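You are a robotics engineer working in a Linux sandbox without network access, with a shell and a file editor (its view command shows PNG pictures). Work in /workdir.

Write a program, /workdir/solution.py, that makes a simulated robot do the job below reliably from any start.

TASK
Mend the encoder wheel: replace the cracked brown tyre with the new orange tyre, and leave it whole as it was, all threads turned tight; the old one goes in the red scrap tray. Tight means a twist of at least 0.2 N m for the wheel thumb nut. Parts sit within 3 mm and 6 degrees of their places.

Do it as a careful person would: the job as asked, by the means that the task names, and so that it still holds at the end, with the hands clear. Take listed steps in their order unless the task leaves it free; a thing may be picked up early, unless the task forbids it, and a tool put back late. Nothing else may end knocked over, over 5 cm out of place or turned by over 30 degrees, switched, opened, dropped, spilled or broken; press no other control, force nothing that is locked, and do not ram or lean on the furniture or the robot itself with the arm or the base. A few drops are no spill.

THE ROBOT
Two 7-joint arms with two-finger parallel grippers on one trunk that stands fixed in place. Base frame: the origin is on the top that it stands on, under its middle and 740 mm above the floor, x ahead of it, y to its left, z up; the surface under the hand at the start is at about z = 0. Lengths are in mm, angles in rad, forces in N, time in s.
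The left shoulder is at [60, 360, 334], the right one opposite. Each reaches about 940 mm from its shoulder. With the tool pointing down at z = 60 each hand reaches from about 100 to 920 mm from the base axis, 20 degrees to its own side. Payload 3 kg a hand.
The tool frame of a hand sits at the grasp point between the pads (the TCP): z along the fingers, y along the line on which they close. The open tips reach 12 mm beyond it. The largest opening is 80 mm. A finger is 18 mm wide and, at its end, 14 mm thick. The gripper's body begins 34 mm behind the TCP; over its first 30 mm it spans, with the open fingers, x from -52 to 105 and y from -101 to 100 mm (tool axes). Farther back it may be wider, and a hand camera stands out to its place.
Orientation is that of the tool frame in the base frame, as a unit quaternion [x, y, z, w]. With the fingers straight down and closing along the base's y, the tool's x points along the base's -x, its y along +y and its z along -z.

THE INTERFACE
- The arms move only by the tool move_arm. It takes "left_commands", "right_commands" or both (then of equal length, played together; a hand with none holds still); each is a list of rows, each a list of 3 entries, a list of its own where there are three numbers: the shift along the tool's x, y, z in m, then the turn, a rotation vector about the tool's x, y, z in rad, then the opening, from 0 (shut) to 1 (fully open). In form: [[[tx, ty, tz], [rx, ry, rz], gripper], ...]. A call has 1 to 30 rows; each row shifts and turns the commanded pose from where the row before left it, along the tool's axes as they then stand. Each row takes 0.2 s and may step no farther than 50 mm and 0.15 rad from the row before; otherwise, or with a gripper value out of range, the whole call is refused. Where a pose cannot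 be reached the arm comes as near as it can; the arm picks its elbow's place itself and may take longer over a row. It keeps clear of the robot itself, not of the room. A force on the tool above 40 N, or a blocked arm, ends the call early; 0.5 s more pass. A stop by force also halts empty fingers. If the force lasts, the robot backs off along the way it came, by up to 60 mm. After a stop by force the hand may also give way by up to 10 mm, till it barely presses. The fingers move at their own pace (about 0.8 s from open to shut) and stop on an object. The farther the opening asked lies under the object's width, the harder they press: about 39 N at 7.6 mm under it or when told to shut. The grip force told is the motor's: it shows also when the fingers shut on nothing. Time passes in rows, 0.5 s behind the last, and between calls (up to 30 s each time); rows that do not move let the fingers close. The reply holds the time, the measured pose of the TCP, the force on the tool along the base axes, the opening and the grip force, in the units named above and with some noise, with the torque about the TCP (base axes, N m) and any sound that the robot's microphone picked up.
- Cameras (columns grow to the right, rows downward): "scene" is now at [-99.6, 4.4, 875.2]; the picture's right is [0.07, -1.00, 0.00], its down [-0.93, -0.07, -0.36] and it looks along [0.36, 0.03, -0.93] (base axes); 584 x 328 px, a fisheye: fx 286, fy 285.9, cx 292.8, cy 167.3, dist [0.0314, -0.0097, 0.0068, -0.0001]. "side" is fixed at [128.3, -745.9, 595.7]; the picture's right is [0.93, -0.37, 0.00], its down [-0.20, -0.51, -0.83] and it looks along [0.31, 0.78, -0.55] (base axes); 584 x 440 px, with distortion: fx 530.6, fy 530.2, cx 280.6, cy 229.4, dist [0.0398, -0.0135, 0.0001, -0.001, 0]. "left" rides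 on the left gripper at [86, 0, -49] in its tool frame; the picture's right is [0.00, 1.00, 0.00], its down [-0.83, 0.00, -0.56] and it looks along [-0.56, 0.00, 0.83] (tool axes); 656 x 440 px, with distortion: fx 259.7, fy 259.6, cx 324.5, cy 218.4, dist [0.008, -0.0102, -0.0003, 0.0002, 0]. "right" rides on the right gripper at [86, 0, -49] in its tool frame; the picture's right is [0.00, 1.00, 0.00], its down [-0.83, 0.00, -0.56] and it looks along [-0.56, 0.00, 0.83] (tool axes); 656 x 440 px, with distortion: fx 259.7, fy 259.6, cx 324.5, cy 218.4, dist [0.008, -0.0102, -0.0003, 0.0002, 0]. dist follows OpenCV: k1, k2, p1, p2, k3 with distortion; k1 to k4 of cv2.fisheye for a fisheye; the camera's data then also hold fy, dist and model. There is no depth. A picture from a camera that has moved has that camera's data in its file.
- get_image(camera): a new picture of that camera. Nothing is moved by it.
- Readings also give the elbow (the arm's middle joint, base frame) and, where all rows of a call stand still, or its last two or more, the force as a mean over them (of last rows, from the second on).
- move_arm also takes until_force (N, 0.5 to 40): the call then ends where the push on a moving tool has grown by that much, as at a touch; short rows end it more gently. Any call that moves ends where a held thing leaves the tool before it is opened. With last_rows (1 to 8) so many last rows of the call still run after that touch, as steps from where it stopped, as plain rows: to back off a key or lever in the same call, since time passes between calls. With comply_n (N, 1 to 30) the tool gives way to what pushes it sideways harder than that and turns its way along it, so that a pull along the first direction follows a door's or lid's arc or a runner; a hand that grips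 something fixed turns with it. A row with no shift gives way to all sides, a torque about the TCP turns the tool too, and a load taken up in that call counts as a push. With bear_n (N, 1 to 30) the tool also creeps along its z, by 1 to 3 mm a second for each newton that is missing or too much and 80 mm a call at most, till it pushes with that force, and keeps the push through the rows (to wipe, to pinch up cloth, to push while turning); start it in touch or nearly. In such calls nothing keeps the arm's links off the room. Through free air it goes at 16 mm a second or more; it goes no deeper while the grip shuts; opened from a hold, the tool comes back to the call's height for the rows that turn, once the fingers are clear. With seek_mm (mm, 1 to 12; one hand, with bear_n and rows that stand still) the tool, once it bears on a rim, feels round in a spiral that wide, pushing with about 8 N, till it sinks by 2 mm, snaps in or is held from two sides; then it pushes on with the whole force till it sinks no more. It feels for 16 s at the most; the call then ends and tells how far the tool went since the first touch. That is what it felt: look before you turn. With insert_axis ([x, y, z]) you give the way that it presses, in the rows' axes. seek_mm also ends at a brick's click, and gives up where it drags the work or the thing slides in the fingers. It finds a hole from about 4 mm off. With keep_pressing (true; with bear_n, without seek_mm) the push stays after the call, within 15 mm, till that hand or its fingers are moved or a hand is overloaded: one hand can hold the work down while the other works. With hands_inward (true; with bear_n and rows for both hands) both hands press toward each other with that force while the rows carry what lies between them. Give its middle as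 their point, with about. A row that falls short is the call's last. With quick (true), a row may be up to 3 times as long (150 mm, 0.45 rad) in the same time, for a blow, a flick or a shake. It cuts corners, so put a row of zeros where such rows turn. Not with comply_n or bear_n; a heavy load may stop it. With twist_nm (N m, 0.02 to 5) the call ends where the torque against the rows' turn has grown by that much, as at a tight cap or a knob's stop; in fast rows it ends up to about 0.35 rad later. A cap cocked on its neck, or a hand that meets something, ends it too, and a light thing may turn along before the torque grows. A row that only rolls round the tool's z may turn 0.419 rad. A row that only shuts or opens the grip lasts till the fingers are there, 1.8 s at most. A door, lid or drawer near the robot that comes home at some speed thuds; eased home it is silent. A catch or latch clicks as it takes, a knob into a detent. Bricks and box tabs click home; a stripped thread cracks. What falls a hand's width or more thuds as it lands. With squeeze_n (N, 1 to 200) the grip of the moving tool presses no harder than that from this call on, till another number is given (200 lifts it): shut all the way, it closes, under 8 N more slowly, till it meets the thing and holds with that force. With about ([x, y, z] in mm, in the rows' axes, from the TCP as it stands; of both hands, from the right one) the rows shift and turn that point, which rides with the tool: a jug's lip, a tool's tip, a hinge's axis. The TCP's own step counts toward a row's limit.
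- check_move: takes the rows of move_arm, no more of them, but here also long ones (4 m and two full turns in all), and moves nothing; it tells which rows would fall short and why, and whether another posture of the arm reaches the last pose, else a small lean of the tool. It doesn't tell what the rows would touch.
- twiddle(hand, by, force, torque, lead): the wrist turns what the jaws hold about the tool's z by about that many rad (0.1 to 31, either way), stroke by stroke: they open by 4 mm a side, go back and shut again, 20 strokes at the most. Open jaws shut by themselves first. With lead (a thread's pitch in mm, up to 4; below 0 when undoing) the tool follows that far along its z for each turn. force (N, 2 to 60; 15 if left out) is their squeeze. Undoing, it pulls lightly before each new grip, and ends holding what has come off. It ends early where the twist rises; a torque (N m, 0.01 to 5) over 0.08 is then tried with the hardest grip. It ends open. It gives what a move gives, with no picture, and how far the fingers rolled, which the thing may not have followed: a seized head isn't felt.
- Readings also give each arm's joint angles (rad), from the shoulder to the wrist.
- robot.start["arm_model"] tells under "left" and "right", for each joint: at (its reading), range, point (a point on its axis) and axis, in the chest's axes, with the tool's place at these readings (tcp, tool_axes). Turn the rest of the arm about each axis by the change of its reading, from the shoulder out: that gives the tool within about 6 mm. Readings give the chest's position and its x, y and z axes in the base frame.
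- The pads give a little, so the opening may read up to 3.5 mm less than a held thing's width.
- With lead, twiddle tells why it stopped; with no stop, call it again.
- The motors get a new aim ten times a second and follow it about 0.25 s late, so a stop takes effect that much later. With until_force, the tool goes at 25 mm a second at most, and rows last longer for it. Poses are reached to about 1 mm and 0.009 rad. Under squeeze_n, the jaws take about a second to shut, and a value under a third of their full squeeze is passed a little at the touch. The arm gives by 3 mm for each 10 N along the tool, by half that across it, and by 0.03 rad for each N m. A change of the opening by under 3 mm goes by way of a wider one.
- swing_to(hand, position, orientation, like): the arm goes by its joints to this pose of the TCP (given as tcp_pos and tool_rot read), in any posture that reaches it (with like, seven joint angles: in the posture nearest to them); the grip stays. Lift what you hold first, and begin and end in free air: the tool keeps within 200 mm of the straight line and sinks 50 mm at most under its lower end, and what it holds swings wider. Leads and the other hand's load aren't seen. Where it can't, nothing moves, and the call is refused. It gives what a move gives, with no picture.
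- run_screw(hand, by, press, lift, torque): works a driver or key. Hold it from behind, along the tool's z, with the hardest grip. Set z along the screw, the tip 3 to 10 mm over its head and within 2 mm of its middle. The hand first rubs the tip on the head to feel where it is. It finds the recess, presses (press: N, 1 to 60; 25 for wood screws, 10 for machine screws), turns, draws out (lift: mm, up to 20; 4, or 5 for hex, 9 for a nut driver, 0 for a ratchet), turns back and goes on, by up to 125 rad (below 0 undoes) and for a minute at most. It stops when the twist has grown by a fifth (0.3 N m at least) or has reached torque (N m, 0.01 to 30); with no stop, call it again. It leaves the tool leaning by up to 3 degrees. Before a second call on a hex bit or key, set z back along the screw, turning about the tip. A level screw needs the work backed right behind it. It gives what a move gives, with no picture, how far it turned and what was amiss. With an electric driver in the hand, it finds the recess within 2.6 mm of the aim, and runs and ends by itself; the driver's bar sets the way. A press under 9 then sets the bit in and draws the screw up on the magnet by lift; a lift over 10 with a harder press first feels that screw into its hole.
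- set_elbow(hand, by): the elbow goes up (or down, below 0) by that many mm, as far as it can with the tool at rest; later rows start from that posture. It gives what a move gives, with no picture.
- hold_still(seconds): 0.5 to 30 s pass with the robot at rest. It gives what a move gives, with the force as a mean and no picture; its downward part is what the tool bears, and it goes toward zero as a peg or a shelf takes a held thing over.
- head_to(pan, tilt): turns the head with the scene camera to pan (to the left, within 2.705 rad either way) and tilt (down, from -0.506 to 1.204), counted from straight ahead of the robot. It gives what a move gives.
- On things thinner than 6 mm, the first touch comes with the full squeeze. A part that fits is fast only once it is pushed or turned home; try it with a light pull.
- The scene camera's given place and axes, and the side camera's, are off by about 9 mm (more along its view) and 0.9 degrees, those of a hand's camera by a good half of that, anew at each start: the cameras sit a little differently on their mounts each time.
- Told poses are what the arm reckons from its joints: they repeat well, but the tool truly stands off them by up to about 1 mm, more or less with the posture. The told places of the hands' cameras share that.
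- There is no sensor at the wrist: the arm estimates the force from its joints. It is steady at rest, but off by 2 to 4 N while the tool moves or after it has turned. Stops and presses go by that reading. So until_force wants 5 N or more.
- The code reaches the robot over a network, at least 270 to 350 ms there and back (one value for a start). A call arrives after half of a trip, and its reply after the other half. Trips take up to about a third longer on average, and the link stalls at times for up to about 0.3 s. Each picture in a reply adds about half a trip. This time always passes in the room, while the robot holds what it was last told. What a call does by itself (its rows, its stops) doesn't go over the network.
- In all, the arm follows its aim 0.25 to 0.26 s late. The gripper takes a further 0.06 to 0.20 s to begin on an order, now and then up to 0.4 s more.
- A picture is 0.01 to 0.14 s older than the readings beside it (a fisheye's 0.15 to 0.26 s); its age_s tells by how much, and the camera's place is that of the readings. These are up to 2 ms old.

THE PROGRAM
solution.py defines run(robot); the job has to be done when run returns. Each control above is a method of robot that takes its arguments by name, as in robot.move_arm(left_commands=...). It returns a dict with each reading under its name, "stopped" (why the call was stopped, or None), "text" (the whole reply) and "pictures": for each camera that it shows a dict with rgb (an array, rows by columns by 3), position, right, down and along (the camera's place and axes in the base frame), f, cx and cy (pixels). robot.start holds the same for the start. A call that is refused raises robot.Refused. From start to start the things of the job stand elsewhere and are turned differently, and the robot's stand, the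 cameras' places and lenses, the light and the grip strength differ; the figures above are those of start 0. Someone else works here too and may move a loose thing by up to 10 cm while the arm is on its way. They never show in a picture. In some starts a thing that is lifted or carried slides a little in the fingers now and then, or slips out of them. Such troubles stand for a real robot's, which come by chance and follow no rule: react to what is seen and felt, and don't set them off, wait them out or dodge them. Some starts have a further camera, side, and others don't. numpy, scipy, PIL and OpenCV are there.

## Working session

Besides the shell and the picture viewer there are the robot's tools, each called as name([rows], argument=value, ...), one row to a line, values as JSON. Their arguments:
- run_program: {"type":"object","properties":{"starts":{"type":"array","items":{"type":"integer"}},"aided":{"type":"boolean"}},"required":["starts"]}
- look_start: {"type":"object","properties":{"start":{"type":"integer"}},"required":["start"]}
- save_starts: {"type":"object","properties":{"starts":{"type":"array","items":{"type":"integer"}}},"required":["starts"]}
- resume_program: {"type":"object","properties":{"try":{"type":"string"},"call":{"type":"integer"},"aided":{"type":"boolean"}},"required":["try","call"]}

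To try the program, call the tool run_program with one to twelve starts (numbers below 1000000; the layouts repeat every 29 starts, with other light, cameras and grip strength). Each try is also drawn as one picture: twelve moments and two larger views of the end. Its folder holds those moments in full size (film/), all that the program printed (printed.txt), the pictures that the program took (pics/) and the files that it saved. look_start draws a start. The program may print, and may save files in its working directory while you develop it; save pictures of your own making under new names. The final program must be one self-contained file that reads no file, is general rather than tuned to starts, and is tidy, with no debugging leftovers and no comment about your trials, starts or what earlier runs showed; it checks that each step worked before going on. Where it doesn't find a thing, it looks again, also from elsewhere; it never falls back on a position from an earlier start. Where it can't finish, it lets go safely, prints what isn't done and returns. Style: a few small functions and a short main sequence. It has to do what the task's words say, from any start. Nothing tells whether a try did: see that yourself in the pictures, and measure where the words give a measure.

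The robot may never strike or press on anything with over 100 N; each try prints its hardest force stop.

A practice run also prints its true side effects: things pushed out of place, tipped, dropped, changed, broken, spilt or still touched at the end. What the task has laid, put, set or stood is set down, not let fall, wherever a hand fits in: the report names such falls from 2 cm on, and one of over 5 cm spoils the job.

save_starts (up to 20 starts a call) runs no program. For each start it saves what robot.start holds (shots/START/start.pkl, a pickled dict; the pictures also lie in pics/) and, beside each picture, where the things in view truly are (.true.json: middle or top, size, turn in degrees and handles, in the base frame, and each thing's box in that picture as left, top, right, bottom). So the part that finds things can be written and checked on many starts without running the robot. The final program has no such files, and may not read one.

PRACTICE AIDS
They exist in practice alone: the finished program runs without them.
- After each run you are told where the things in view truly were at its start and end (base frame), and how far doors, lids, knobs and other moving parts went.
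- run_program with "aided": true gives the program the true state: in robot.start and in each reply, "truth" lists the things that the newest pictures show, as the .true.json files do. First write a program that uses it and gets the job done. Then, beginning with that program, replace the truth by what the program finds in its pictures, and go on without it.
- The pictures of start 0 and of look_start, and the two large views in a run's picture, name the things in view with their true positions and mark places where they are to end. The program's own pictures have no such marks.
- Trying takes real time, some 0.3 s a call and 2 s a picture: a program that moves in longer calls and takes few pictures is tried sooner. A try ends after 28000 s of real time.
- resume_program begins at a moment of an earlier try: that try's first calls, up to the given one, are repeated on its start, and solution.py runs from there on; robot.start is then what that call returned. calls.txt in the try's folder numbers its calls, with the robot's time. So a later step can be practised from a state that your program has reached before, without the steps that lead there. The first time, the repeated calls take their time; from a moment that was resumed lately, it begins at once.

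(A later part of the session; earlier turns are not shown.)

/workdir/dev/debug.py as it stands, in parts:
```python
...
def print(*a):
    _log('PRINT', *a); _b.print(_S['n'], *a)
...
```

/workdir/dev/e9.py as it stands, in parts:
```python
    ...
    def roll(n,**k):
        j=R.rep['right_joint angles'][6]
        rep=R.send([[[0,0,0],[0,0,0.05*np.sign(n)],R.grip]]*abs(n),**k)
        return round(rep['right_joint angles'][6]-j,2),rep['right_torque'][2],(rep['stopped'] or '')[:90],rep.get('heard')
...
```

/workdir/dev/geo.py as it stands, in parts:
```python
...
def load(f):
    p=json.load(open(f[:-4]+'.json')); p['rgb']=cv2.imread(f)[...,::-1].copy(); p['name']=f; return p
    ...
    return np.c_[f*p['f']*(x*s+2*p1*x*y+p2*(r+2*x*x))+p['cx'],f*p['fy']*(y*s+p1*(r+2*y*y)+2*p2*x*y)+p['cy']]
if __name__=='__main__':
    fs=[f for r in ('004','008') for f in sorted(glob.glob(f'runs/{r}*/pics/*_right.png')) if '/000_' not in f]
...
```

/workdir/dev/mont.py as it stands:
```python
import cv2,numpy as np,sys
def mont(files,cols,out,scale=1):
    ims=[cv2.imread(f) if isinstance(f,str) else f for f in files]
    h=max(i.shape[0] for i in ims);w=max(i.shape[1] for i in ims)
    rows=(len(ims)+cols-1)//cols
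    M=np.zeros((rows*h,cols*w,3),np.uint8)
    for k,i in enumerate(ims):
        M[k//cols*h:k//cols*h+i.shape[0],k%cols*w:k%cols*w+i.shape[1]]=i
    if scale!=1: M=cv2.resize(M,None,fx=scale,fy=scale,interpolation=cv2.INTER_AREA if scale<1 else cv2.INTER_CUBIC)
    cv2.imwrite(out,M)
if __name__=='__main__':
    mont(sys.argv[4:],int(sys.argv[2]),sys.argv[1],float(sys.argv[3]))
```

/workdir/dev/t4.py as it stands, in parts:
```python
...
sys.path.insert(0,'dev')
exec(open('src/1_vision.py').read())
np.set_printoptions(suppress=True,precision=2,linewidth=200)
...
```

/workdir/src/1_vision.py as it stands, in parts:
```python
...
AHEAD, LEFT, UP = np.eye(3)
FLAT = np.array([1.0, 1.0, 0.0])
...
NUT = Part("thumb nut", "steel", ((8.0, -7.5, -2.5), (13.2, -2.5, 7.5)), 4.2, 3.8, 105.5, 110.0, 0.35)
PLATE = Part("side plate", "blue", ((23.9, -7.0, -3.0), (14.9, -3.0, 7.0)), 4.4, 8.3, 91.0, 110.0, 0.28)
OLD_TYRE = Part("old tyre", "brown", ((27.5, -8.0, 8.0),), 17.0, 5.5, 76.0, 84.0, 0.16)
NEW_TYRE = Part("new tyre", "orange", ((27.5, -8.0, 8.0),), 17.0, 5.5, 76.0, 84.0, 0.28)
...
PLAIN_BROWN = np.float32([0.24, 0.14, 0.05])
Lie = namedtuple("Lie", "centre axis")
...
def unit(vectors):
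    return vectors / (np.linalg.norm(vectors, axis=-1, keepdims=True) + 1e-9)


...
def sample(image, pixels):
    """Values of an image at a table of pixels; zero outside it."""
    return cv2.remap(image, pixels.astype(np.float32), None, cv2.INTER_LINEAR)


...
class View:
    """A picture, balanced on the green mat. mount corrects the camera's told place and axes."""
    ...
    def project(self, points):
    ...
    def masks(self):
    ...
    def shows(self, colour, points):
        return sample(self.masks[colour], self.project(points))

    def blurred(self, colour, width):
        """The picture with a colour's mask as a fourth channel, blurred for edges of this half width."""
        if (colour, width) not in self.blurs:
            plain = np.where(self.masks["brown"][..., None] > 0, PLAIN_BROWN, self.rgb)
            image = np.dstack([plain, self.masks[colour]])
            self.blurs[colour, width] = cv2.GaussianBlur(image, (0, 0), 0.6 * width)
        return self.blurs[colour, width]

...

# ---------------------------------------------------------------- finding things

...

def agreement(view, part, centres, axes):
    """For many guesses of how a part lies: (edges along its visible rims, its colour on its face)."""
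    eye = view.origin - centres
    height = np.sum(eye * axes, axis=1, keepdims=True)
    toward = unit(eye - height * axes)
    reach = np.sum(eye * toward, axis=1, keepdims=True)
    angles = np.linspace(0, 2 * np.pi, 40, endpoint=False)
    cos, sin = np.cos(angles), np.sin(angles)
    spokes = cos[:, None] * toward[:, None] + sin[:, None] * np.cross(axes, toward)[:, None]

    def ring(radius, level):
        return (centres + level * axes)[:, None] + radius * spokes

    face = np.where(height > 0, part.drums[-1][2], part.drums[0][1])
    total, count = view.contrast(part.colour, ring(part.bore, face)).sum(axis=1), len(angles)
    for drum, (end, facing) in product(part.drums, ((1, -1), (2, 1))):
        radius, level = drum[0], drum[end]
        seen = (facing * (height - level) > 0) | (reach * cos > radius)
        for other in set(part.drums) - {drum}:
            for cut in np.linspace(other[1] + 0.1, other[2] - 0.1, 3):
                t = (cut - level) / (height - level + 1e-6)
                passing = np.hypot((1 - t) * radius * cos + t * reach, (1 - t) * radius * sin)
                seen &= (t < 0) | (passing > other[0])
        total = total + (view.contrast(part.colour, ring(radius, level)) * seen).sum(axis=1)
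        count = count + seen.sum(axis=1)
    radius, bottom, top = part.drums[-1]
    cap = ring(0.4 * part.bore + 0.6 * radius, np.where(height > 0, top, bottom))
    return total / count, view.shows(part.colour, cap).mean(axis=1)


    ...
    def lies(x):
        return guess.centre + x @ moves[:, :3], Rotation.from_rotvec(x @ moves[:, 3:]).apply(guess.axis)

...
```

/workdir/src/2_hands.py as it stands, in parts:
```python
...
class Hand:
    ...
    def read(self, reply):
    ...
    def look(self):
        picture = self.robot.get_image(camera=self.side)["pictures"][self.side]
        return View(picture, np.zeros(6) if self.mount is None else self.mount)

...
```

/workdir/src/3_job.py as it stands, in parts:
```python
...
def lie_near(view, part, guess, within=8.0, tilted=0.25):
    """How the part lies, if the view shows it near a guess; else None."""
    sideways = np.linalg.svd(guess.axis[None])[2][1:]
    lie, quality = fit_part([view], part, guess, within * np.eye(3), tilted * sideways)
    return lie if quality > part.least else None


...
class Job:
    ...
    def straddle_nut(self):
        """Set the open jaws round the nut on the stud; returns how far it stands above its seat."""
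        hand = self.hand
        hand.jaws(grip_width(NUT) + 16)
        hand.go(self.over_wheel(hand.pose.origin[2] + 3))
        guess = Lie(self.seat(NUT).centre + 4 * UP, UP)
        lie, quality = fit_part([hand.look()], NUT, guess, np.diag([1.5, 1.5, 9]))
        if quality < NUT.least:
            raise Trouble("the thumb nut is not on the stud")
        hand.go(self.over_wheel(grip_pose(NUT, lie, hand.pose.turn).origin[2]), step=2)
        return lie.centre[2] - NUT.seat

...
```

View /workdir/runs/014_start0/film.png

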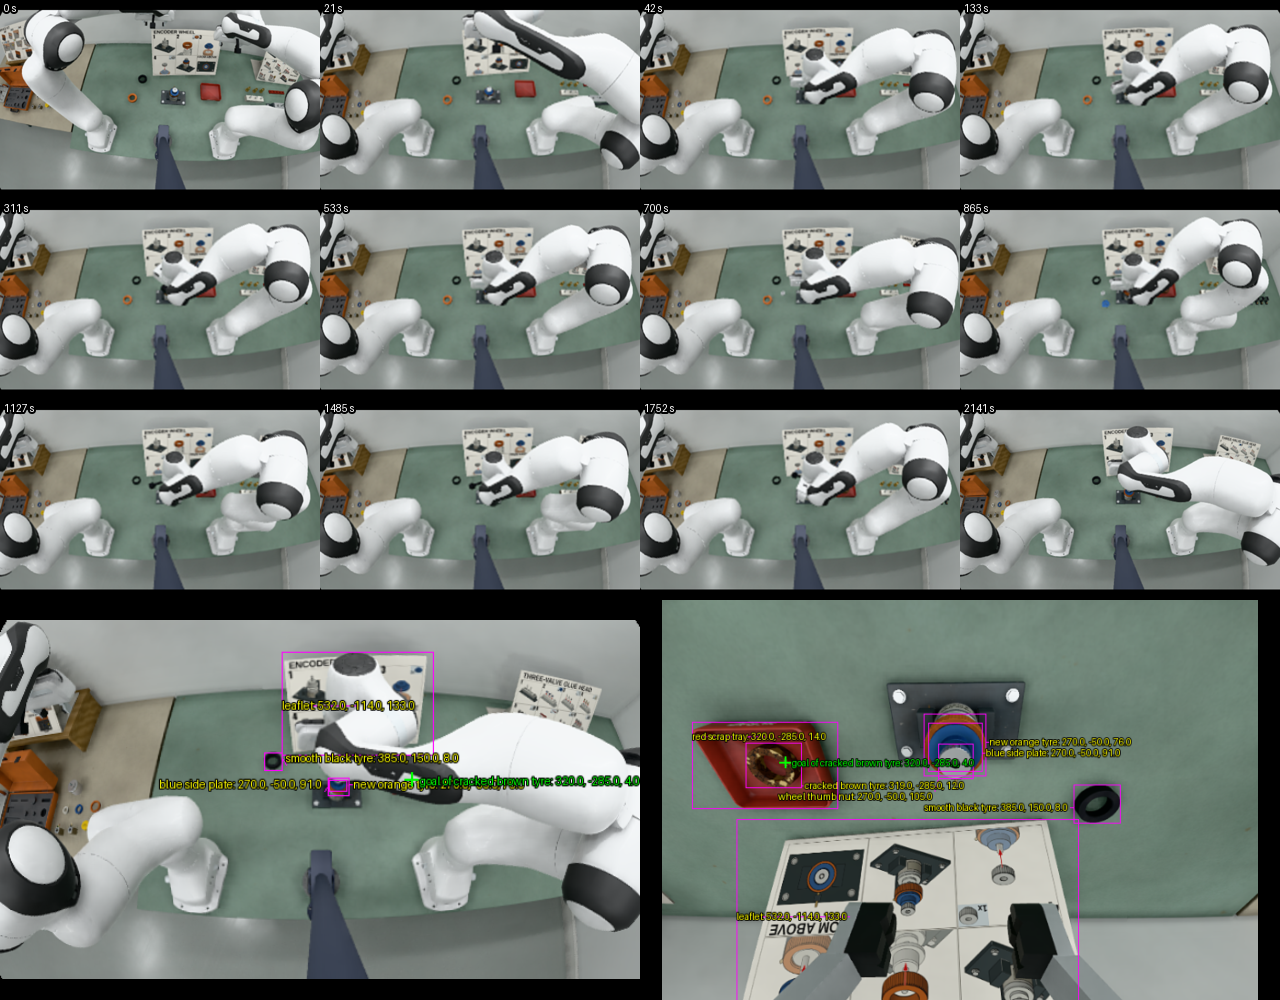

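```bash
cd /workdir && cat > dev/lg.sh <<'E'
#!/bin/bash
# lg.sh run from to [pattern]
sed -e 's/stops so far: \([0-9]*\), the hardest at/S\1/' -e "s/{'by': //; s/'force': //; s/'torque': //; s/'lead': //; s/{'until_force': /uf/; s/{'squeeze_n': /sq/; s/move_arm/mv/; s/(right hand)//; s/(left hand)//; s/the force on the tool changed by.*/touch/; s/; the commanded pose is now the measured one//; s/\.0,/,/g; s/\.0\]/]/g; s/  */ /g" /workdir/runs/$1/log.txt | grep -v " pic " | awk -v a=$2 -v b=$3 '$1>=a && $1<=b' | grep -E "${4:-.}" | cut -c1-${W:-190}
E
chmod +x dev/lg.sh; dev/lg.sh 014_start1 0 30 MOUNT;  dev/lg.sh 014_start1 100 236 'FIT|AXIS|PRINT|touch|POSE' ;  dev/lg.sh 014_start1 109 116 mv
```

```text
21 39 MOUNT [11, 13, 15, 17, 19, 21] [ 272. -148. 0.] [ 1.49 2.13 -1.14] [ 9.9 -6.94 1.62] [ 269.37 -149.41 0. ] 0.0022179417514859457 [4, 4, 4, 3, 4, 4] 0.2500259237158708
102 362 FIT lie_near<set_down old tyre [370.1 -72.66 14.66] [-0. 1.] up q 0.22 TRUE [373, -74, 12] 0 -81.0 err [-2.9 1.3 2.7]
102 362 POSE vantage right [267.37 134.59 150. ] yaw -0.00 [ 0. 0. -1.] clear 86 strain 0 cpu 0.1
105 367 FIT lie_near<<genexpr> new tyre [266.12 131.73 11.94] [1. 1.] up q 0.62 TRUE [270, 131, 8] 0 -165.0 err [-3.9 0.7 3.9]
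105 367 POSE pick_up right [266.12 131.73 17.44] yaw -0.00 [ 0. 0. -1.] clear 39 strain 0 cpu 0.0
108 371 FIT lie_near<pick_up new tyre [267.01 132.02 9.75] [-1. 1.] up q 0.54 TRUE [270, 131, 8] 0 -165.0 err [-3. 1. 1.8]
110 374 FIT lie_near<pick_up new tyre [267.55 132.06 8.73] [-2. 0.] up q 0.52 TRUE [270, 131, 8] 0 -165.0 err [-2.4 1.1 0.7]
114 383 PRINT Trouble: the new tyre slipped out of the fingers
116 386 POSE vantage right [267.3 132.2 150. ] yaw -0.00 [ 0. 0. -1.] clear 86 strain 0 cpu 0.1
117 386 FIT lie_near<<genexpr> new tyre [265.01 133.36 12.03] [1. 1.] up q 0.61 TRUE [269, 133, 8] 0 -165.0 err [-4. 0.4 4. ]
117 386 POSE pick_up right [265.01 133.36 17.53] yaw -0.00 [ 0. 0. -1.] clear 40 strain 0 cpu 0.1
120 390 FIT lie_near<pick_up new tyre [265.69 133.68 9.72] [-1. 2.] up q 0.54 TRUE [269, 133, 8] 0 -165.0 err [-3.3 0.7 1.7]
122 392 FIT lie_near<pick_up new tyre [266.57 134.09 8.67] [-2. -0.] up q 0.52 TRUE [269, 133, 8] 0 -165.0 err [-2.4 1.1 0.7]
128 405 FIT lie_in_hand<line_up new tyre [ 270.18 -147.5 137.68] [-1. 1.] up q 0.37 TRUE [270, -149, 138] 1 -165.0 err [ 0.2 1.5 -0.3]
128 405 AXIS [ 269.28 -149.13 0.38]
130 409 FIT lie_in_hand<line_up new tyre [ 268.5 -149.83 94.63] [0. 0.] up q 0.39 TRUE [269, -151, 95] 2 -165.0 err [-0.5 1.2 -0.4]
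130 409 AXIS [ 269.3 -149.52 0.81]
132 411 FIT lie_in_hand<line_up new tyre [ 269.39 -149.96 94.72] [ 0. -1.] up q 0.39 TRUE [270, -151, 95] 2 -165.0 err [-0.6 1. -0.3]
132 411 AXIS [ 269.14 -149.47 0.79]
134 412 FIT lie_in_hand<line_up new tyre [ 269.54 -148.62 95.19] [-0. 0.] up q 0.38 TRUE [270, -150, 96] 1 -165.0 err [-0.5 1.4 -0.8]
134 412 AXIS [ 269.14 -149.26 0.55]
136 414 FIT lie_in_hand<line_up new tyre [ 268.95 -149.41 95.34] [ 0. -0.] up q 0.39 TRUE [269, -150, 96] 1 -165.0 err [-0. 0.6 -0.7]
136 414 AXIS [ 269.2 -149.32 0.94]
137 420 mv r 23 uf7} [267.8, -150.3, 86.9] yaw 0.00 [-0. 0.] w 53.2 g 48.8 F [-0.3, -0.8, 1.8] Tz 0.06 j7 1.126 stopped in row 22 : touch
141 425 FIT lie_near<put_on new tyre [ 268.51 -149.67 76.09] [-2. -2.] up q 0.47 TRUE [270, -150, 76] 0 -165.0 err [-1.5 0.3 0.1]
141 425 POSE vantage right [207.37 -27.41 150. ] yaw -0.00 [ 0. 0. -1.] clear 37 strain 0 cpu 0.1
144 428 FIT lie_near<<genexpr> side plate [207.22 -28.39 6.09] [0. 0.] up q 0.49 TRUE [208, -29, 7] 0 -9.0 err [-0.8 0.6 -0.9]
144 428 POSE pick_up right [207.23 -28.39 16.39] yaw 1.40 [ 0. 0. -1.] clear 16 strain 0 cpu 0.1
148 435 FIT lie_near<pick_up side plate [206.48 -27.06 5.75] [ 0. -1.] up q 0.55 TRUE [208, -29, 7] 0 -9.0 err [-1.5 1.9 -1.2]
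150 438 FIT lie_near<pick_up side plate [206.44 -27.3 6.16] [-0. -1.] up q 0.52 TRUE [208, -29, 7] 0 -9.0 err [-1.6 1.7 -0.8]
156 450 FIT lie_in_hand<line_up side plate [ 268.85 -149.06 138.35] [-1. 1.] up q 0.44 TRUE [267, -150, 140] 0 -82.0 err [ 1.9 0.9 -1.7]
156 450 AXIS [ 269.29 -149.54 0.09]
158 453 FIT lie_in_hand<line_up side plate [ 269.72 -149.52 119.69] [-1. 1.] up q 0.45 TRUE [268, -150, 121] 0 -82.0 err [ 1.7 0.5 -1.3]
158 453 AXIS [ 269.08 -149.4 0.47]
160 455 FIT lie_in_hand<line_up side plate [ 268.75 -149.69 119.82] [-1. 1.] up q 0.46 TRUE [267, -150, 121] 0 -82.0 err [ 1.8 0.3 -1.2]
160 455 AXIS [ 269.17 -149.64 0.67]
162 457 FIT lie_in_hand<line_up side plate [ 269.33 -149.46 119.91] [-1. 0.] up q 0.46 TRUE [268, -150, 122] 0 -82.0 err [ 1.3 0.5 -2.1]
162 457 AXIS [ 269.04 -149.49 0.46]
163 460 mv r 30 uf7} [270.2, -149.5, 125.2] yaw 0.01 [-0. 0.] w 28.6 g 49.5 F [2.5, -0.6, 1] Tz -0.01 j7 1.218 stopped in row 10 : touch
165 462 FIT lie_in_hand<line_up side plate [ 268.03 -149.94 119.38] [-1. 0.] up q 0.46 TRUE [267, -151, 121] 0 -82.0 err [ 1. 1.1 -1.6]
165 462 AXIS [ 269.11 -149.56 0.8 ]
167 464 FIT lie_in_hand<line_up side plate [ 268.98 -149.87 120.15] [-1. 0.] up q 0.46 TRUE [268, -151, 122] 0 -82.0 err [ 1. 1.1 -1.9]
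167 464 AXIS [ 268.93 -149.43 0.7 ]
169 465 FIT lie_in_hand<line_up side plate [ 269.26 -148.66 119.89] [-2. -0.] up q 0.46 TRUE [267, -150, 121] 0 -82.0 err [ 2.3 1.3 -1.1]
169 465 AXIS [ 269.1 -149.26 0.62]
171 467 FIT lie_in_hand<line_up side plate [ 269.05 -149.86 119.99] [-1. 1.] up q 0.46 TRUE [267, -151, 121] 0 -82.0 err [ 2. 1.1 -1. ]
171 467 AXIS [ 269.26 -149.48 0.54]
173 469 FIT lie_in_hand<line_up side plate [ 269.08 -149.97 120.07] [-1. 1.] up q 0.46 TRUE [268, -151, 121] 0 -82.0 err [ 1.1 1. -0.9]
173 469 AXIS [ 269.17 -149.45 0.88]
175 474 mv r 30 uf7} [270.1, -149.4, 125.2] yaw -0.00 [-0. 0.] w 28.6 g 49.7 F [0.1, 0.3, 1.1] Tz -0.03 j7 1.222 stopped in row 10 : touch
177 475 FIT lie_in_hand<line_up side plate [ 268.15 -148.62 119.93] [-1. 0.] up q 0.46 TRUE [267, -150, 121] 0 -82.0 err [ 1.2 1.4 -1.1]
177 475 AXIS [ 269.15 -149.24 0.71]
179 477 FIT lie_in_hand<line_up side plate [ 270.18 -149.76 119.76] [-1. 1.] up q 0.46 TRUE [269, -151, 121] 0 -82.0 err [ 1.2 1.2 -1.2]
179 477 AXIS [ 269.28 -149.3 0.42]
181 479 FIT lie_in_hand<line_up side plate [ 270.34 -149.17 120.16] [-1. 1.] up q 0.46 TRUE [269, -150, 122] 0 -81.0 err [ 1.3 0.8 -1.8]
181 479 AXIS [ 269.26 -149.38 0.43]
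183 488 mv r 3 uf7} [270.9, -149.6, 101.1] yaw 0.00 [ 0. -0.] w 28.6 g 50.1 F [0, 0.3, 0.4] Tz -0.09 j7 1.169 stopped in row 3 : touch
187 492 FIT lie_near<put_on side plate [ 268.98 -149.26 91.53] [1. 0.] up q 0.46 TRUE [270, -150, 91] 0 -81.0 err [-1. 0.7 0.5]
187 492 POSE vantage right [243.37 6.59 150. ] yaw -0.00 [ 0. 0. -1.] clear 73 strain 0 cpu 0.1
190 496 FIT lie_near<<genexpr> thumb nut [244.6 8.24 3.44] [-20. -0.] up q 0.76 TRUE [241, 7, 8] 0 -37.0 err [ 3.6 1.2 -4.6]
190 496 POSE pick_up right [243.75 8.23 13.2 ] yaw -0.00 [ 0. 0. -1.] clear 13 strain 0 cpu 0.1
193 500 FIT lie_near<pick_up thumb nut [242.17 8.52 6.54] [-6. 1.] up q 0.65 TRUE [241, 7, 8] 0 -37.0 err [ 1.2 1.5 -1.5]
195 503 FIT lie_near<pick_up thumb nut [240.07 8.66 8.26] [-1. 1.] up q 0.67 TRUE [241, 7, 8] 0 -37.0 err [-0.9 1.7 0.3]
201 514 FIT lie_in_hand<line_up thumb nut [ 274.55 -147.94 140.68] [-5. 1.] up q 0.57 TRUE [272, -149, 143] 1 -37.0 err [ 2.5 1.1 -2.3]
201 514 AXIS [ 269.13 -149.19 0.19]
203 517 FIT lie_in_hand<line_up thumb nut [ 264.97 -148.91 123.48] [ 4. -0.] up q 0.55 TRUE [267, -150, 123] 5 -37.0 err [-2. 1.1 0.5]
203 517 AXIS [ 269. -149.32 0.22]
205 519 FIT lie_in_hand<line_up thumb nut [ 271.86 -150.11 119.21] [-5. 2.] up q 0.58 TRUE [270, -151, 120] 1 -37.0 err [ 1.9 0.9 -0.8]
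205 519 AXIS [ 269.07 -149.41 0.34]
207 521 FIT lie_in_hand<line_up thumb nut [ 266.68 -149.34 122.14] [4. 1.] up q 0.55 TRUE [268, -150, 121] 6 -37.0 err [-1.3 0.7 1.1]
207 521 AXIS [ 269.26 -149.14 0.27]
209 523 FIT lie_in_hand<line_up thumb nut [ 271.63 -148.93 119.27] [-5. 3.] up q 0.57 TRUE [270, -150, 120] 0 -37.0 err [ 1.6 1.1 -0.7]
209 523 AXIS [ 269.19 -149.35 0.59]
211 526 mv r 11 uf7} [267.1, -150.2, 124.9] yaw -0.00 [-0.09 -0. ] w 26.0 g 49.8 F [0.6, 0.2, 0.9] Tz -0.05 j7 1.161 stopped in row 5 : touch
213 527 FIT lie_in_hand<line_up thumb nut [ 268. -148.38 120.86] [2. 0.] up q 0.56 TRUE [268, -149, 121] 6 -37.0 err [ 0. 0.6 -0.1]
213 527 AXIS [ 269.18 -149.37 0.16]
215 529 FIT lie_in_hand<line_up thumb nut [ 271.73 -149.36 119.08] [-2. 1.] up q 0.55 TRUE [269, -151, 121] 3 -37.0 err [ 2.7 1.6 -1.9]
215 529 AXIS [ 269.23 -149.28 0.32]
217 531 FIT lie_in_hand<line_up thumb nut [ 269.86 -149.5 120.81] [-0. 1.] up q 0.55 TRUE [267, -150, 123] 5 -37.0 err [ 2.9 0.5 -2.2]
217 531 AXIS [ 269.17 -149.52 0.3 ]
219 533 FIT lie_in_hand<line_up thumb nut [ 268.67 -149.34 120.63] [-0. 1.] up q 0.55 TRUE [266, -150, 123] 5 -37.0 err [ 2.7 0.7 -2.4]
219 533 AXIS [ 269.01 -149.39 0.28]
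220 536 mv r 11 uf7} [265.1, -150, 124.9] yaw 0.00 [-0.09 -0.01] w 25.7 g 49.7 F [0.4, 0.6, 0.7] Tz -0.23 j7 1.162 stopped in row 8 : touch
222 537 FIT lie_in_hand<line_up thumb nut [ 264.7 -149.49 123.66] [4. 2.] up q 0.55 TRUE [266, -150, 123] 5 -37.0 err [-1.3 0.5 0.7]
222 537 AXIS [ 268.96 -149.36 0.21]
224 539 FIT lie_in_hand<line_up thumb nut [ 272.44 -150.59 118.8 ] [-5. 4.] up q 0.57 TRUE [271, -151, 120] 1 -37.0 err [ 1.4 0.4 -1.2]
224 539 AXIS [ 269.24 -149.56 0.61]
226 541 FIT lie_in_hand<line_up thumb nut [ 268.5 -148.38 121.55] [ 2. -0.] up q 0.55 TRUE [269, -150, 122] 5 -38.0 err [-0.5 1.6 -0.4]
226 541 AXIS [ 269.17 -149.27 0.4 ]
228 543 FIT lie_in_hand<line_up thumb nut [ 270.11 -149.75 119.7 ] [-0. 1.] up q 0.56 TRUE [270, -151, 120] 3 -37.0 err [ 0.1 1.3 -0.3]
228 543 AXIS [ 269. -149.41 0.21]
229 546 mv r 10 uf7} [269, -149.8, 120.1] yaw 0.01 [-0.05 0. ] w 25.5 g 49.4 F [0, 0.3, -0.4] Tz 0.07 j7 1.169 stopped in row 9 : touch
233 551 FIT lie_near<put_on thumb nut [ 269.9 -148.66 112.24] [-4. 0.] up q 0.58 TRUE [270, -150, 113] 0 -41.0 err [-0.1 1.3 -0.8]
236 554 FIT straddle_nut<g thumb nut [ 267.91 -148.99 114.33] [0. 0.] up q 0.58 TRUE [270, -150, 113] 0 -41.0 err [-2.1 1. 1.3]
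109 374 mv r 6 uf7} [267.4, 131.4, 33.9] yaw -0.00 [0. 0.] w 75.5 g 0.0 F [0, -0.7, -0.7] Tz 0.1 j7 0.735
111 376 mv r 5 uf7} [268, 132, 14] yaw -0.00 [0. 0.] w 75.5 g 0.0 F [-0.3, 0.1, 0.1] Tz 0.19 j7 0.712
112 378 mv r 2 sq200} [267.9, 132, 14.1] yaw -0.00 [0. 0.] w 53.5 g 49.7 F [-0.4, 0.3, 0] Tz 0.16 j7 0.712
113 380 mv r 6 [267.6, 131.9, 34.3] yaw -0.00 [0. 0.] w 53.5 g 49.8 F [-0.2, 0.6, -1.2] Tz -0.07 j7 0.74
114 383 mv r 10 [267.3, 132.2, 122.2] yaw -0.00 [0.01 0. ] w 0.0 g 35.6 F [0.5, 0.1, -1.2] Tz 0.12 j7 0.878 stopped in row 9 : the held thing left the tool
115 384 mv r 2 sq200} [267.2, 131.9, 121.8] yaw -0.00 [0.01 0. ] w 45.1 g 0.1 F [0.3, 0, -1.2] Tz 0.04 j7 0.878
116 386 mv r 1 [267.2, 131.1, 149.1] yaw 0.00 [0.01 0. ] w 45.1 g 0.0 F [-0.2, -0.1, -1.9] Tz 0.07 j7 0.932
```

```bash
cd /workdir && cat > dev/fl.py <<'E'
import sys,pickle,json,time,glob,os
sys.path.insert(0,'/workdir/dev')
for f in sorted(glob.glob('/workdir/src/[0-9]*.py')): exec(open(f).read())
from geo import load
from mont import mont
np.set_printoptions(suppress=True,precision=2,linewidth=200)
def fits(run): return pickle.load(open(f'/workdir/runs/{run}/fits.pkl','rb'))
def pic(run,n,cam): return load(f'/workdir/runs/{run}/pics/{n:03d}_{cam}.png')
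def view(run,r):
    v=View(pic(run,r['n'],r['cam']),np.zeros(6)); v.origin=r['origin']; v.axes=r['axes']; return v
PARTS={p.name:p for p in (NUT,PLATE,OLD_TYRE,NEW_TYRE)}
def crop(v,part,lies,size=520,dots=40):
    c=v.project(lies[0].centre); h=int(1.35*max(d[0] for d in part.drums)*v.picture['f']/((lies[0].centre-v.origin)@v.axes[:,2]))
    s=size/(2*h); M=np.array([[s,0,size/2-s*c[0]],[0,s,size/2-s*c[1]]])
    im=cv2.warpAffine(v.picture['rgb'][...,::-1].copy(),M,(size,size),flags=cv2.INTER_CUBIC)
    a=np.linspace(0,2*np.pi,dots,endpoint=False)
    for l,col in zip(lies,[(0,0,255),(0,255,255),(255,0,255)]):
        u,w=np.linalg.svd(l.axis[None])[2][1:]
        for r,z in [(d[0],d[k]) for d in part.drums for k in (1,2)]+[(part.bore,part.drums[-1][2])]:
            for p in v.project(l.centre+z*l.axis+r*(np.cos(a)[:,None]*u+np.sin(a)[:,None]*w)):
                cv2.circle(im,tuple(((M@np.r_[p,1])*8).astype(int).tolist()),9,col,-1,cv2.LINE_AA,3)
    return im
if __name__=='__main__':
    ims=[]
    for a in sys.argv[1:]:
        run,ns=a.split(':'); F=fits(run)['fits']
        for n in ns.split(','):
            r=[r for r in F if r['n']==int(n)]; r=max(r,key=lambda r:r['q']); im=crop(view(run,r),PARTS[r['part']],[Lie(*r['lie'])]); cv2.putText(im,f'{run}:{n}',(5,20),0,0.6,(0,255,255),2); ims.append(im)
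    mont(ims,3,'/workdir/dev/a.png')
E
python3 dev/fl.py 014_start1:205,219,162,110,105 014_start0:100
```

```text
Traceback (most recent call last):
  File "/workdir/dev/fl.py", line 28, in <module>
    r=[r for r in F if r['n']==int(n)]; r=max(r,key=lambda r:r['q']); im=crop(view(run,r),PARTS[r['part']],[Lie(*r['lie'])]); cv2.putText(im,f'{run}:{n}',(5,20),0,0.6,(0,255,255),2); ims.append(im)
                                                                              ~~~~^^^^^^^
  File "/workdir/dev/fl.py", line 10, in view
    v=View(pic(run,r['n'],r['cam']),np.zeros(6)); v.origin=r['origin']; v.axes=r['axes']; return v
           ~~~^^^^^^^^^^^^^^^^^^^^^
  File "/workdir/dev/fl.py", line 8, in pic
    def pic(run,n,cam): return load(f'/workdir/runs/{run}/pics/{n:03d}_{cam}.png')
                               ~~~~^^^^^^^^^^^^^^^^^^^^^^^^^^^^^^^^^^^^^^^^^^^^^^^
  File "/workdir/dev/geo.py", line 7, in load
    p=json.load(open(f[:-4]+'.json')); p['rgb']=cv2.imread(f)[...,::-1].copy(); p['name']=f; return p
                ~~~~^^^^^^^^^^^^^^^^
FileNotFoundError: [Errno 2] No such file or directory: '/workdir/runs/014_start1/pics/205_right.json'
```

View /workdir/dev/a.png

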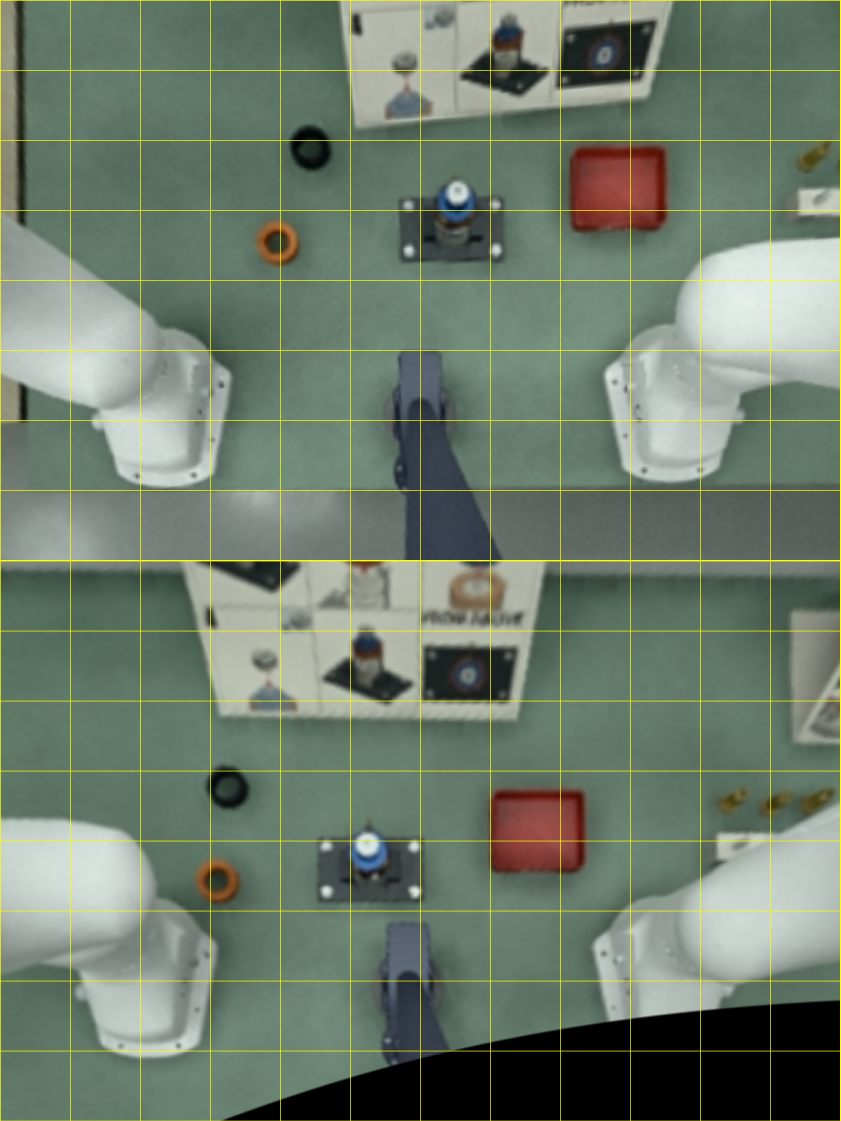

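```bash
cd /workdir && ls runs/014_start1/pics/*.png | xargs -n1 basename | tr '\n' ' '; echo; grep " pic " runs/014_start1/log.txt | cut -d' ' -f1 | tr '\n' ' '; ls runs/014_start0/pics/*.png | wc -l; du -sh runs/014_start1; df -h /workdir | tail -1
```

```text
000_left.png 000_right.png 000_scene.png 000_side.png 009_scene.png 014_right.png 017_right.png 019_right.png 022_right.png 024_right.png 026_right.png 029_right.png 032_right.png 035_right.png 043_right.png 049_right.png 057_right.png 058_right.png 062_right.png 068_right.png 071_right.png 075_right.png 077_right.png 082_right.png 083_right.png 087_right.png 093_right.png 097_right.png 100_right.png 102_right.png 108_right.png 109_right.png 112_right.png 118_right.png 121_right.png 124_right.png 127_right.png 134_right.png 137_right.png 140_right.png 146_right.png 148_right.png 150_right.png 152_right.png 155_right.png 160_right.png 163_right.png 167_right.png 170_right.png 176_right.png 178_right.png 180_right.png 182_right.png 186_right.png 188_right.png 190_right.png 192_right.png 194_right.png 198_right.png 200_right.png 202_right.png 209_right.png 212_right.png 215_right.png 217_right.png 224_right.png 226_right.png 228_right.png 230_right.png 232_right.png 236_right.png 238_right.png 240_right.png 242_right.png 245_right.png 248_right.png 250_right.png 252_right.png 257_right.png 260_right.png 266_right.png 271_right.png 277_right.png 283_right.png 289_right.png 295_right.png 301_right.png 305_right.png 308_right.png 310_right.png 317_right.png 323_right.png 331_right.png 333_right.png 335_right.png 337_right.png 339_right.png 343_right.png 345_right.png 350_right.png 353_right.png 359_right.png 365_right.png 371_right.png 376_right.png 
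7 11 13 15 17 19 21 23 26 28 34 39 46 47 50 56 59 62 64 69 70 73 79 82 85 87 93 94 96 102 105 108 110 117 120 122 128 130 132 134 136 141 144 148 150 156 158 160 162 165 167 169 171 173 177 179 181 187 190 193 195 201 203 205 207 209 213 215 217 219 222 224 226 228 233 236 241 246 251 256 261 266 271 275 278 280 286 291 298 300 302 304 306 310 312 317 320 325 330 335 340 128
41M	runs/014_start1
/dev/vda        252G  1.7G   80G   3% /
```

```bash
cd /workdir && python3 - <<'E'
s=open('dev/fl.py').read()
s=s.replace("def pic(run,n,cam): return load(f'/workdir/runs/{run}/pics/{n:03d}_{cam}.png')","""import functools
@functools.cache
def picmap(run):
    ns=[int(l.split()[0]) for l in open(f'/workdir/runs/{run}/log.txt') if l.split()[2:3]==['pic']]
    fs=sorted([f for f in glob.glob(f'/workdir/runs/{run}/pics/*.png') if '/000_' not in f],key=lambda f:int(os.path.basename(f).split('_')[0]))
    return dict(zip(ns,fs))
def pic(run,n,cam=None): return load(picmap(run)[n])""")
open('dev/fl.py','w').write(s)
E
python3 dev/fl.py 014_start1:205,219,162,110,105 014_start0:100
```

```text
(no output)
```

View /workdir/dev/a.png

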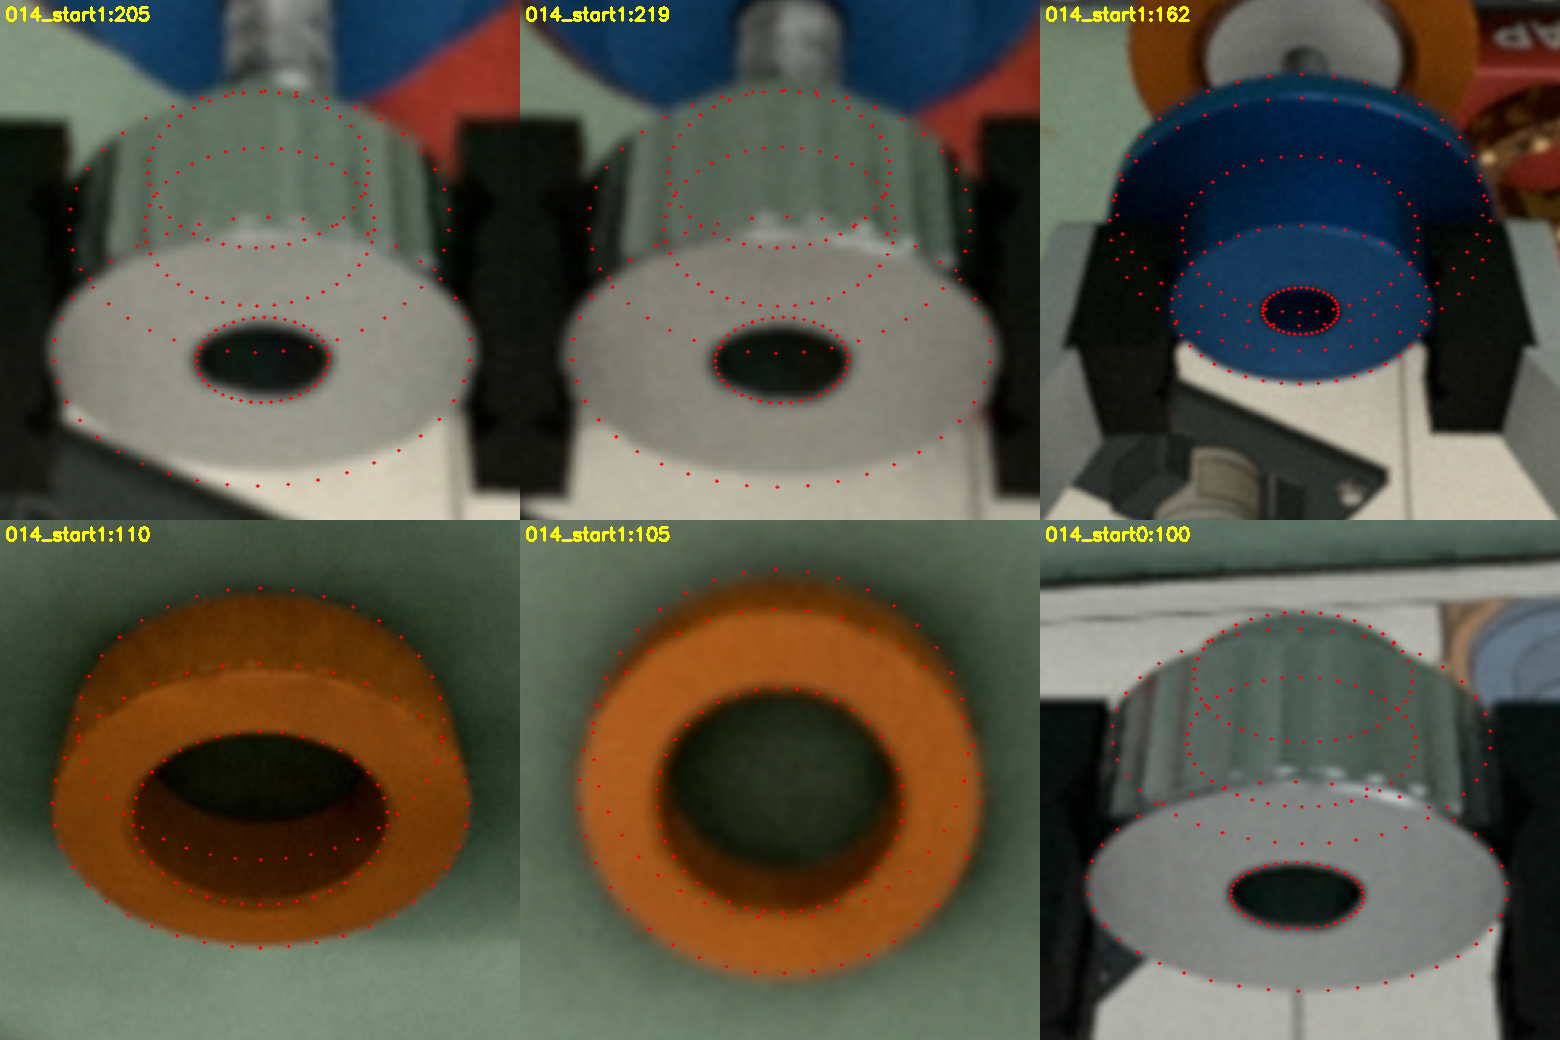

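```bash
cd /workdir && python3 - <<'E'
s=open('src/1_vision.py').read()
a=s.index('    def blurred(self'); b=s.index('# ---------------------------------------------------------------- finding things')
s=s[:a]+'''    def blurred(self, colour, sigma):
        """The picture, without the old tyre's pattern and with a colour's mask as a fourth channel."""
        if (colour, sigma) not in self.blurs:
            plain = np.where(self.masks[colour][..., None] * (colour == "brown"), PLAIN_BROWN, self.rgb)
            self.blurs[colour, sigma] = cv2.GaussianBlur(np.dstack([plain, self.masks[colour]]), (0, 0), sigma)
        return self.blurs[colour, sigma]

    def outline(self, rings):
        """(pixels, their normals) of rings of points."""
        pixels = self.project(rings)
        along = unit(np.roll(pixels, 1, axis=-2) - np.roll(pixels, -1, axis=-2))
        return pixels, along[..., ::-1] * (1, -1)


'''+s[b:]
a=s.index('def agreement')
s=s[:a]+'''def rims(view, part, centres, axes, count):
    """For many guesses of how a part lies: (a ring on its face, [(a rim, which of its points show)])."""
    eye = view.origin - centres
    height = np.sum(eye * axes, axis=1, keepdims=True)
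    toward = unit(eye - height * axes)
    reach = np.sum(eye * toward, axis=1, keepdims=True)
    angles = np.linspace(0, 2 * np.pi, count, endpoint=False)
    cos, sin = np.cos(angles), np.sin(angles)
    spokes = cos[:, None] * toward[:, None] + sin[:, None] * np.cross(axes, toward)[:, None]

    def ring(radius, level):
        return (centres + level * axes)[:, None] + radius * spokes

    bore = ring(part.bore, np.where(height > 0, part.drums[-1][2], part.drums[0][1]))
    found = [(bore, np.ones(bore.shape[:2], bool))]
    for drum, (end, facing) in product(part.drums, ((1, -1), (2, 1))):
        radius, level = drum[0], drum[end]
        seen = (facing * (height - level) > 0) | (reach * cos > radius)
        for other in set(part.drums) - {drum}:
            for cut in np.linspace(other[1] + 0.1, other[2] - 0.1, 3):
                t = (cut - level) / (height - level + 1e-6)
                passing = np.hypot((1 - t) * radius * cos + t * reach, (1 - t) * radius * sin)
                seen &= (t < 0) | (passing > other[0])
        found.append((ring(radius, level), seen))
    radius, bottom, top = part.drums[-1]
    return ring(0.4 * part.bore + 0.6 * radius, np.where(height > 0, top, bottom)), found


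def agreement(view, part, centres, axes):
    """For many guesses: from 0 to 1, how well the part's colour fills its face and ends at its rims."""
    face, edges = rims(view, part, centres, axes, 32)
    total = 0
    for ring, seen in edges:
        pixels, normals = view.outline(ring)
        a, b = (sample(view.blurred(part.colour, 1.2), pixels + side * normals) for side in (2, -2))
        step = np.linalg.norm((a - b)[..., :3], axis=-1)
        total += np.sum(seen * step / (step + 0.15) * np.minimum(0.3 + np.maximum(a, b)[..., 3], 1), axis=1)
    filled = np.minimum(0.4 + view.shows(part.colour, face).mean(axis=1), 1)
    return filled * total / sum(seen.sum(axis=1) for _, seen in edges)


def sharpen(view, part, lies, x):
    """Improve the numbers x of a lie till its rims run along the nearest edges."""
    offsets = np.arange(-3, 3.01, 0.1)

    def rings(x):
        return map(np.vstack, zip(*rims(view, part, *lies(x[None]), 90)[1]))

    def misses(x):
        off = np.sum((view.project(next(rings(x)))[seen] - pixels) * normals, axis=1) - edge
        return np.r_[weight * off, 0.3 * x]

    for reach in (2.5, 1.5, 1.5):
        points, seen = rings(x)
        pixels, normals = (values[seen] for values in view.outline(points))
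        a, b = (sample(view.blurred(part.colour, 0.7), pixels[:, None] + (offsets[:, None] + side) * normals[:, None])
                for side in (0.5, -0.5))
        steps = ndimage.gaussian_filter1d(np.linalg.norm((a - b)[..., :3], axis=-1), 4)
        steps *= (steps > np.roll(steps, 1, 1)) & (steps > np.roll(steps, -1, 1)) & (np.abs(offsets) < 2.9)
        steps *= np.exp(-(offsets / reach) ** 2 / 2)
        edge, weight = offsets[steps.argmax(axis=1)], np.minimum(steps.max(axis=1) / 0.04, 1)
        x = least_squares(misses, x, loss="cauchy", f_scale=0.3 * reach, xtol=1e-3).x
    return x


def fit_part(view, part, guess, shifts, tilts=(), crowd=50):
    """(lie, quality) of the part, searched by evolution within the given shifts and tilts of a guess."""
    moves = np.array([np.r_[s, 0, 0, 0] for s in shifts] + [np.r_[0, 0, 0, t] for t in tilts])

    def lies(x):
        return guess.centre + x @ moves[:, :3], Rotation.from_rotvec(x @ moves[:, 3:]).apply(guess.axis)

    rng = np.random.default_rng(0)
    x = rng.uniform(-1, 1, (20 * crowd, len(moves))) * rng.uniform(0.2, 1, (20 * crowd, 1))
    scores = agreement(view, part, *lies(x))
    for _ in range(8 * len(moves)):
        best = np.argsort(-scores)[:crowd]
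        a, b, c = x[rng.choice(best, (3, 2 * crowd))]
        fresh = np.clip(a + rng.uniform(0.2, 0.8, (2 * crowd, 1)) * (b - c), -1, 1)
        x, scores = np.vstack([x[best], fresh]), np.r_[scores[best], agreement(view, part, *lies(fresh))]
    return Lie(*lies(sharpen(view, part, lies, x[scores.argmax()]))), scores.max()
'''
open('src/1_vision.py','w').write(s)
s=open('src/3_job.py').read()
s=s.replace("fit_part([view],","fit_part(view,").replace("fit_part([hand.look()],","fit_part(hand.look(),")
open('src/3_job.py','w').write(s)
E
cat > dev/t5.py <<'E'
exec(open('/workdir/dev/fl.py').read().split("if __name__")[0])
from collections import defaultdict
from multiprocessing import Pool
cv2.setNumThreads(1)
def one(run):
    G=defaultdict(list); seen=defaultdict(int)
    for r in fits(run)['fits']:
        if not r['truth']: continue
        c=np.array(r['truth']['centre']); d=np.linalg.norm(c-r['origin'])
        if np.linalg.norm(c-r['guess'][0])>20: continue
        kind='hand' if 'in_hand' in r['who'] else 'strad' if 'straddle' in r['who'] else ('wheel' if c[2]>60 else 'mat')+('far' if d>150 else '')
        seen[r['part'],kind]+=1
        if seen[r['part'],kind]>int(os.environ.get('MAX',12)): continue
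        v=view(run,r); P=PARTS[r['part']]
        l,q=fit_part(v,P,Lie(*r['guess']),*r['args'])
        f=unit(v.axes[:,2]*FLAT); s=np.cross(UP,f); e=l.centre-c
        G[r['part'],kind].append([e@f,e@s,e[2],np.degrees(l.axis@f) if r['truth']['tilt']<=1 else np.nan,np.degrees(l.axis@s),q])
    return [(k,run,np.array(g)) for k,g in G.items()]
if __name__=='__main__':
    with Pool(2) as p: R=sum(p.map(one,sys.argv[1:]),[])
    for k,run,g in sorted(R,key=lambda r:r[:2]): print(k[0].ljust(10),k[1].ljust(8),run[4:].ljust(9),str(len(g)).rjust(2),np.nanmean(g,0),np.nanstd(g,0))
E
time python3 dev/t5.py 014_start0 014_start1
```

```text
new tyre   hand     start0     7 [ 1.01 -0.43 -0.21 -0.65 -0.48  0.42] [0.25 0.13 0.15 0.21 0.22 0.01]
new tyre   hand     start1     5 [-0.65  1.19 -0.4   0.11  0.49  0.45] [0.23 0.36 0.15 0.15 0.13 0.02]
new tyre   mat      start0     2 [ 0.35 -0.51  0.86 -0.93 -0.05  0.65] [0.16 0.11 0.05 0.47 0.09 0.  ]
new tyre   mat      start1     4 [-2.22  0.92  0.54 -0.67  0.01  0.58] [0.25 0.15 0.13 0.16 0.13 0.01]
new tyre   matfar   start0     1 [ 0.17  0.53  1.81 -1.61  0.23  0.68] [0. 0. 0. 0. 0. 0.]
new tyre   matfar   start1     2 [-2.45  0.46  2.12 -1.64  0.08  0.64] [0.06 0.12 0.07 0.13 0.02 0.  ]
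new tyre   wheel    start0     1 [-0.14 -0.43  0.61 -0.44  0.09  0.53] [0. 0. 0. 0. 0. 0.]
new tyre   wheel    start1     1 [-2.46  0.91  1.17 -1.36 -0.55  0.5 ] [0. 0. 0. 0. 0. 0.]
old tyre   hand     start0     2 [-0.1   0.33 -0.09 -1.99  0.29  0.3 ] [0.17 0.37 0.03 0.45 0.16 0.01]
old tyre   hand     start1     2 [-0.77  1.15 -0.22 -0.68  0.22  0.29] [1.52 0.26 0.83 1.   0.15 0.05]
old tyre   mat      start0     1 [ 0.67  0.42  0.53 -2.04 -0.03  0.24] [0. 0. 0. 0. 0. 0.]
old tyre   mat      start1     1 [-2.16  1.55  1.94 -0.83  0.18  0.22] [0. 0. 0. 0. 0. 0.]
old tyre   wheel    start0     3 [-0.76  0.25  0.89 -1.6   0.13  0.51] [0.51 0.28 0.15 0.2  0.24 0.02]
old tyre   wheel    start1     2 [ 0.67  0.44 -1.93 -1.95  2.36  0.46] [0.81 0.19 0.82 0.07 0.68 0.01]
old tyre   wheelfar start1     1 [-0.75  1.36 -0.29  0.61  5.74  0.49] [0. 0. 0. 0. 0. 0.]
side plate hand     start0    11 [ 1.53 -0.66 -0.27 -0.09  0.07  0.51] [0.4  0.37 0.41 0.25 0.23 0.02]
side plate hand     start1    12 [ 0.61  1.06 -0.88 -0.07  0.2   0.48] [0.42 0.37 0.39 0.37 0.34 0.01]
side plate mat      start0     3 [ 0.36 -0.48  0.18 -0.34 -0.07  0.69] [0.08 0.17 0.12 0.18 0.11 0.08]
side plate mat      start1     3 [ 1.2   1.84 -0.79 -0.4   0.07  0.56] [0.07 0.06 0.06 0.18 0.07 0.01]
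side plate matfar   start0     1 [ 0.67  0.11 -0.84 -0.68 -0.14  0.53] [0. 0. 0. 0. 0. 0.]
side plate matfar   start1     1 [-0.37  0.67 -1.79 -0.11  0.51  0.52] [0. 0. 0. 0. 0. 0.]
side plate wheel    start0     4 [ 0.68 -0.23  0.07 -0.14  0.28  0.47] [0.36 0.1  0.41 0.99 0.3  0.02]
side plate wheel    start1     4 [-0.82  1.04  0.21  0.1   0.35  0.46] [0.05 0.23 0.41 1.44 0.31 0.02]
thumb nut  hand     start0    12 [ 1.02 -0.44 -0.01 -0.25  0.14  0.63] [0.26 0.18 0.36 0.21 0.2  0.04]
thumb nut  hand     start1    12 [-0.74  1.    0.13  0.01  0.26  0.6 ] [0.37 0.32 0.32 0.41 0.33 0.02]
thumb nut  mat      start0     3 [-0.01 -0.57  0.19 -0.77  0.03  0.7 ] [0.15 0.09 0.35 0.22 0.2  0.02]
thumb nut  mat      start1     3 [-1.23  1.47  0.44 -1.06  0.01  0.68] [0.17 0.18 0.07 0.88 0.08 0.01]
thumb nut  matfar   start0     1 [-0.48 -0.35  1.74 -2.3   1.59  0.8 ] [0. 0. 0. 0. 0. 0.]
thumb nut  matfar   start1     1 [-1.32  1.11  1.63 -3.48  1.02  0.78] [0. 0. 0. 0. 0. 0.]
thumb nut  strad    start0    12 [ 0.4  -0.34  0.17  0.    0.    0.57] [0.17 0.08 0.25 0.   0.   0.02]
thumb nut  strad    start1    12 [-0.74  1.2   0.23  0.    0.    0.57] [0.29 0.1  0.37 0.   0.   0.01]
thumb nut  wheel    start0    12 [ 0.21 -0.28  0.54 -0.63  0.07  0.59] [0.22 0.14 0.28 0.62 0.23 0.01]
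thumb nut  wheel    start1     8 [-1.35  1.21  0.87 -0.56 -0.12  0.59] [0.41 0.06 0.38 0.63 0.18 0.01]
real	0m16.767s
user	0m30.987s
sys	0m0.306s
```

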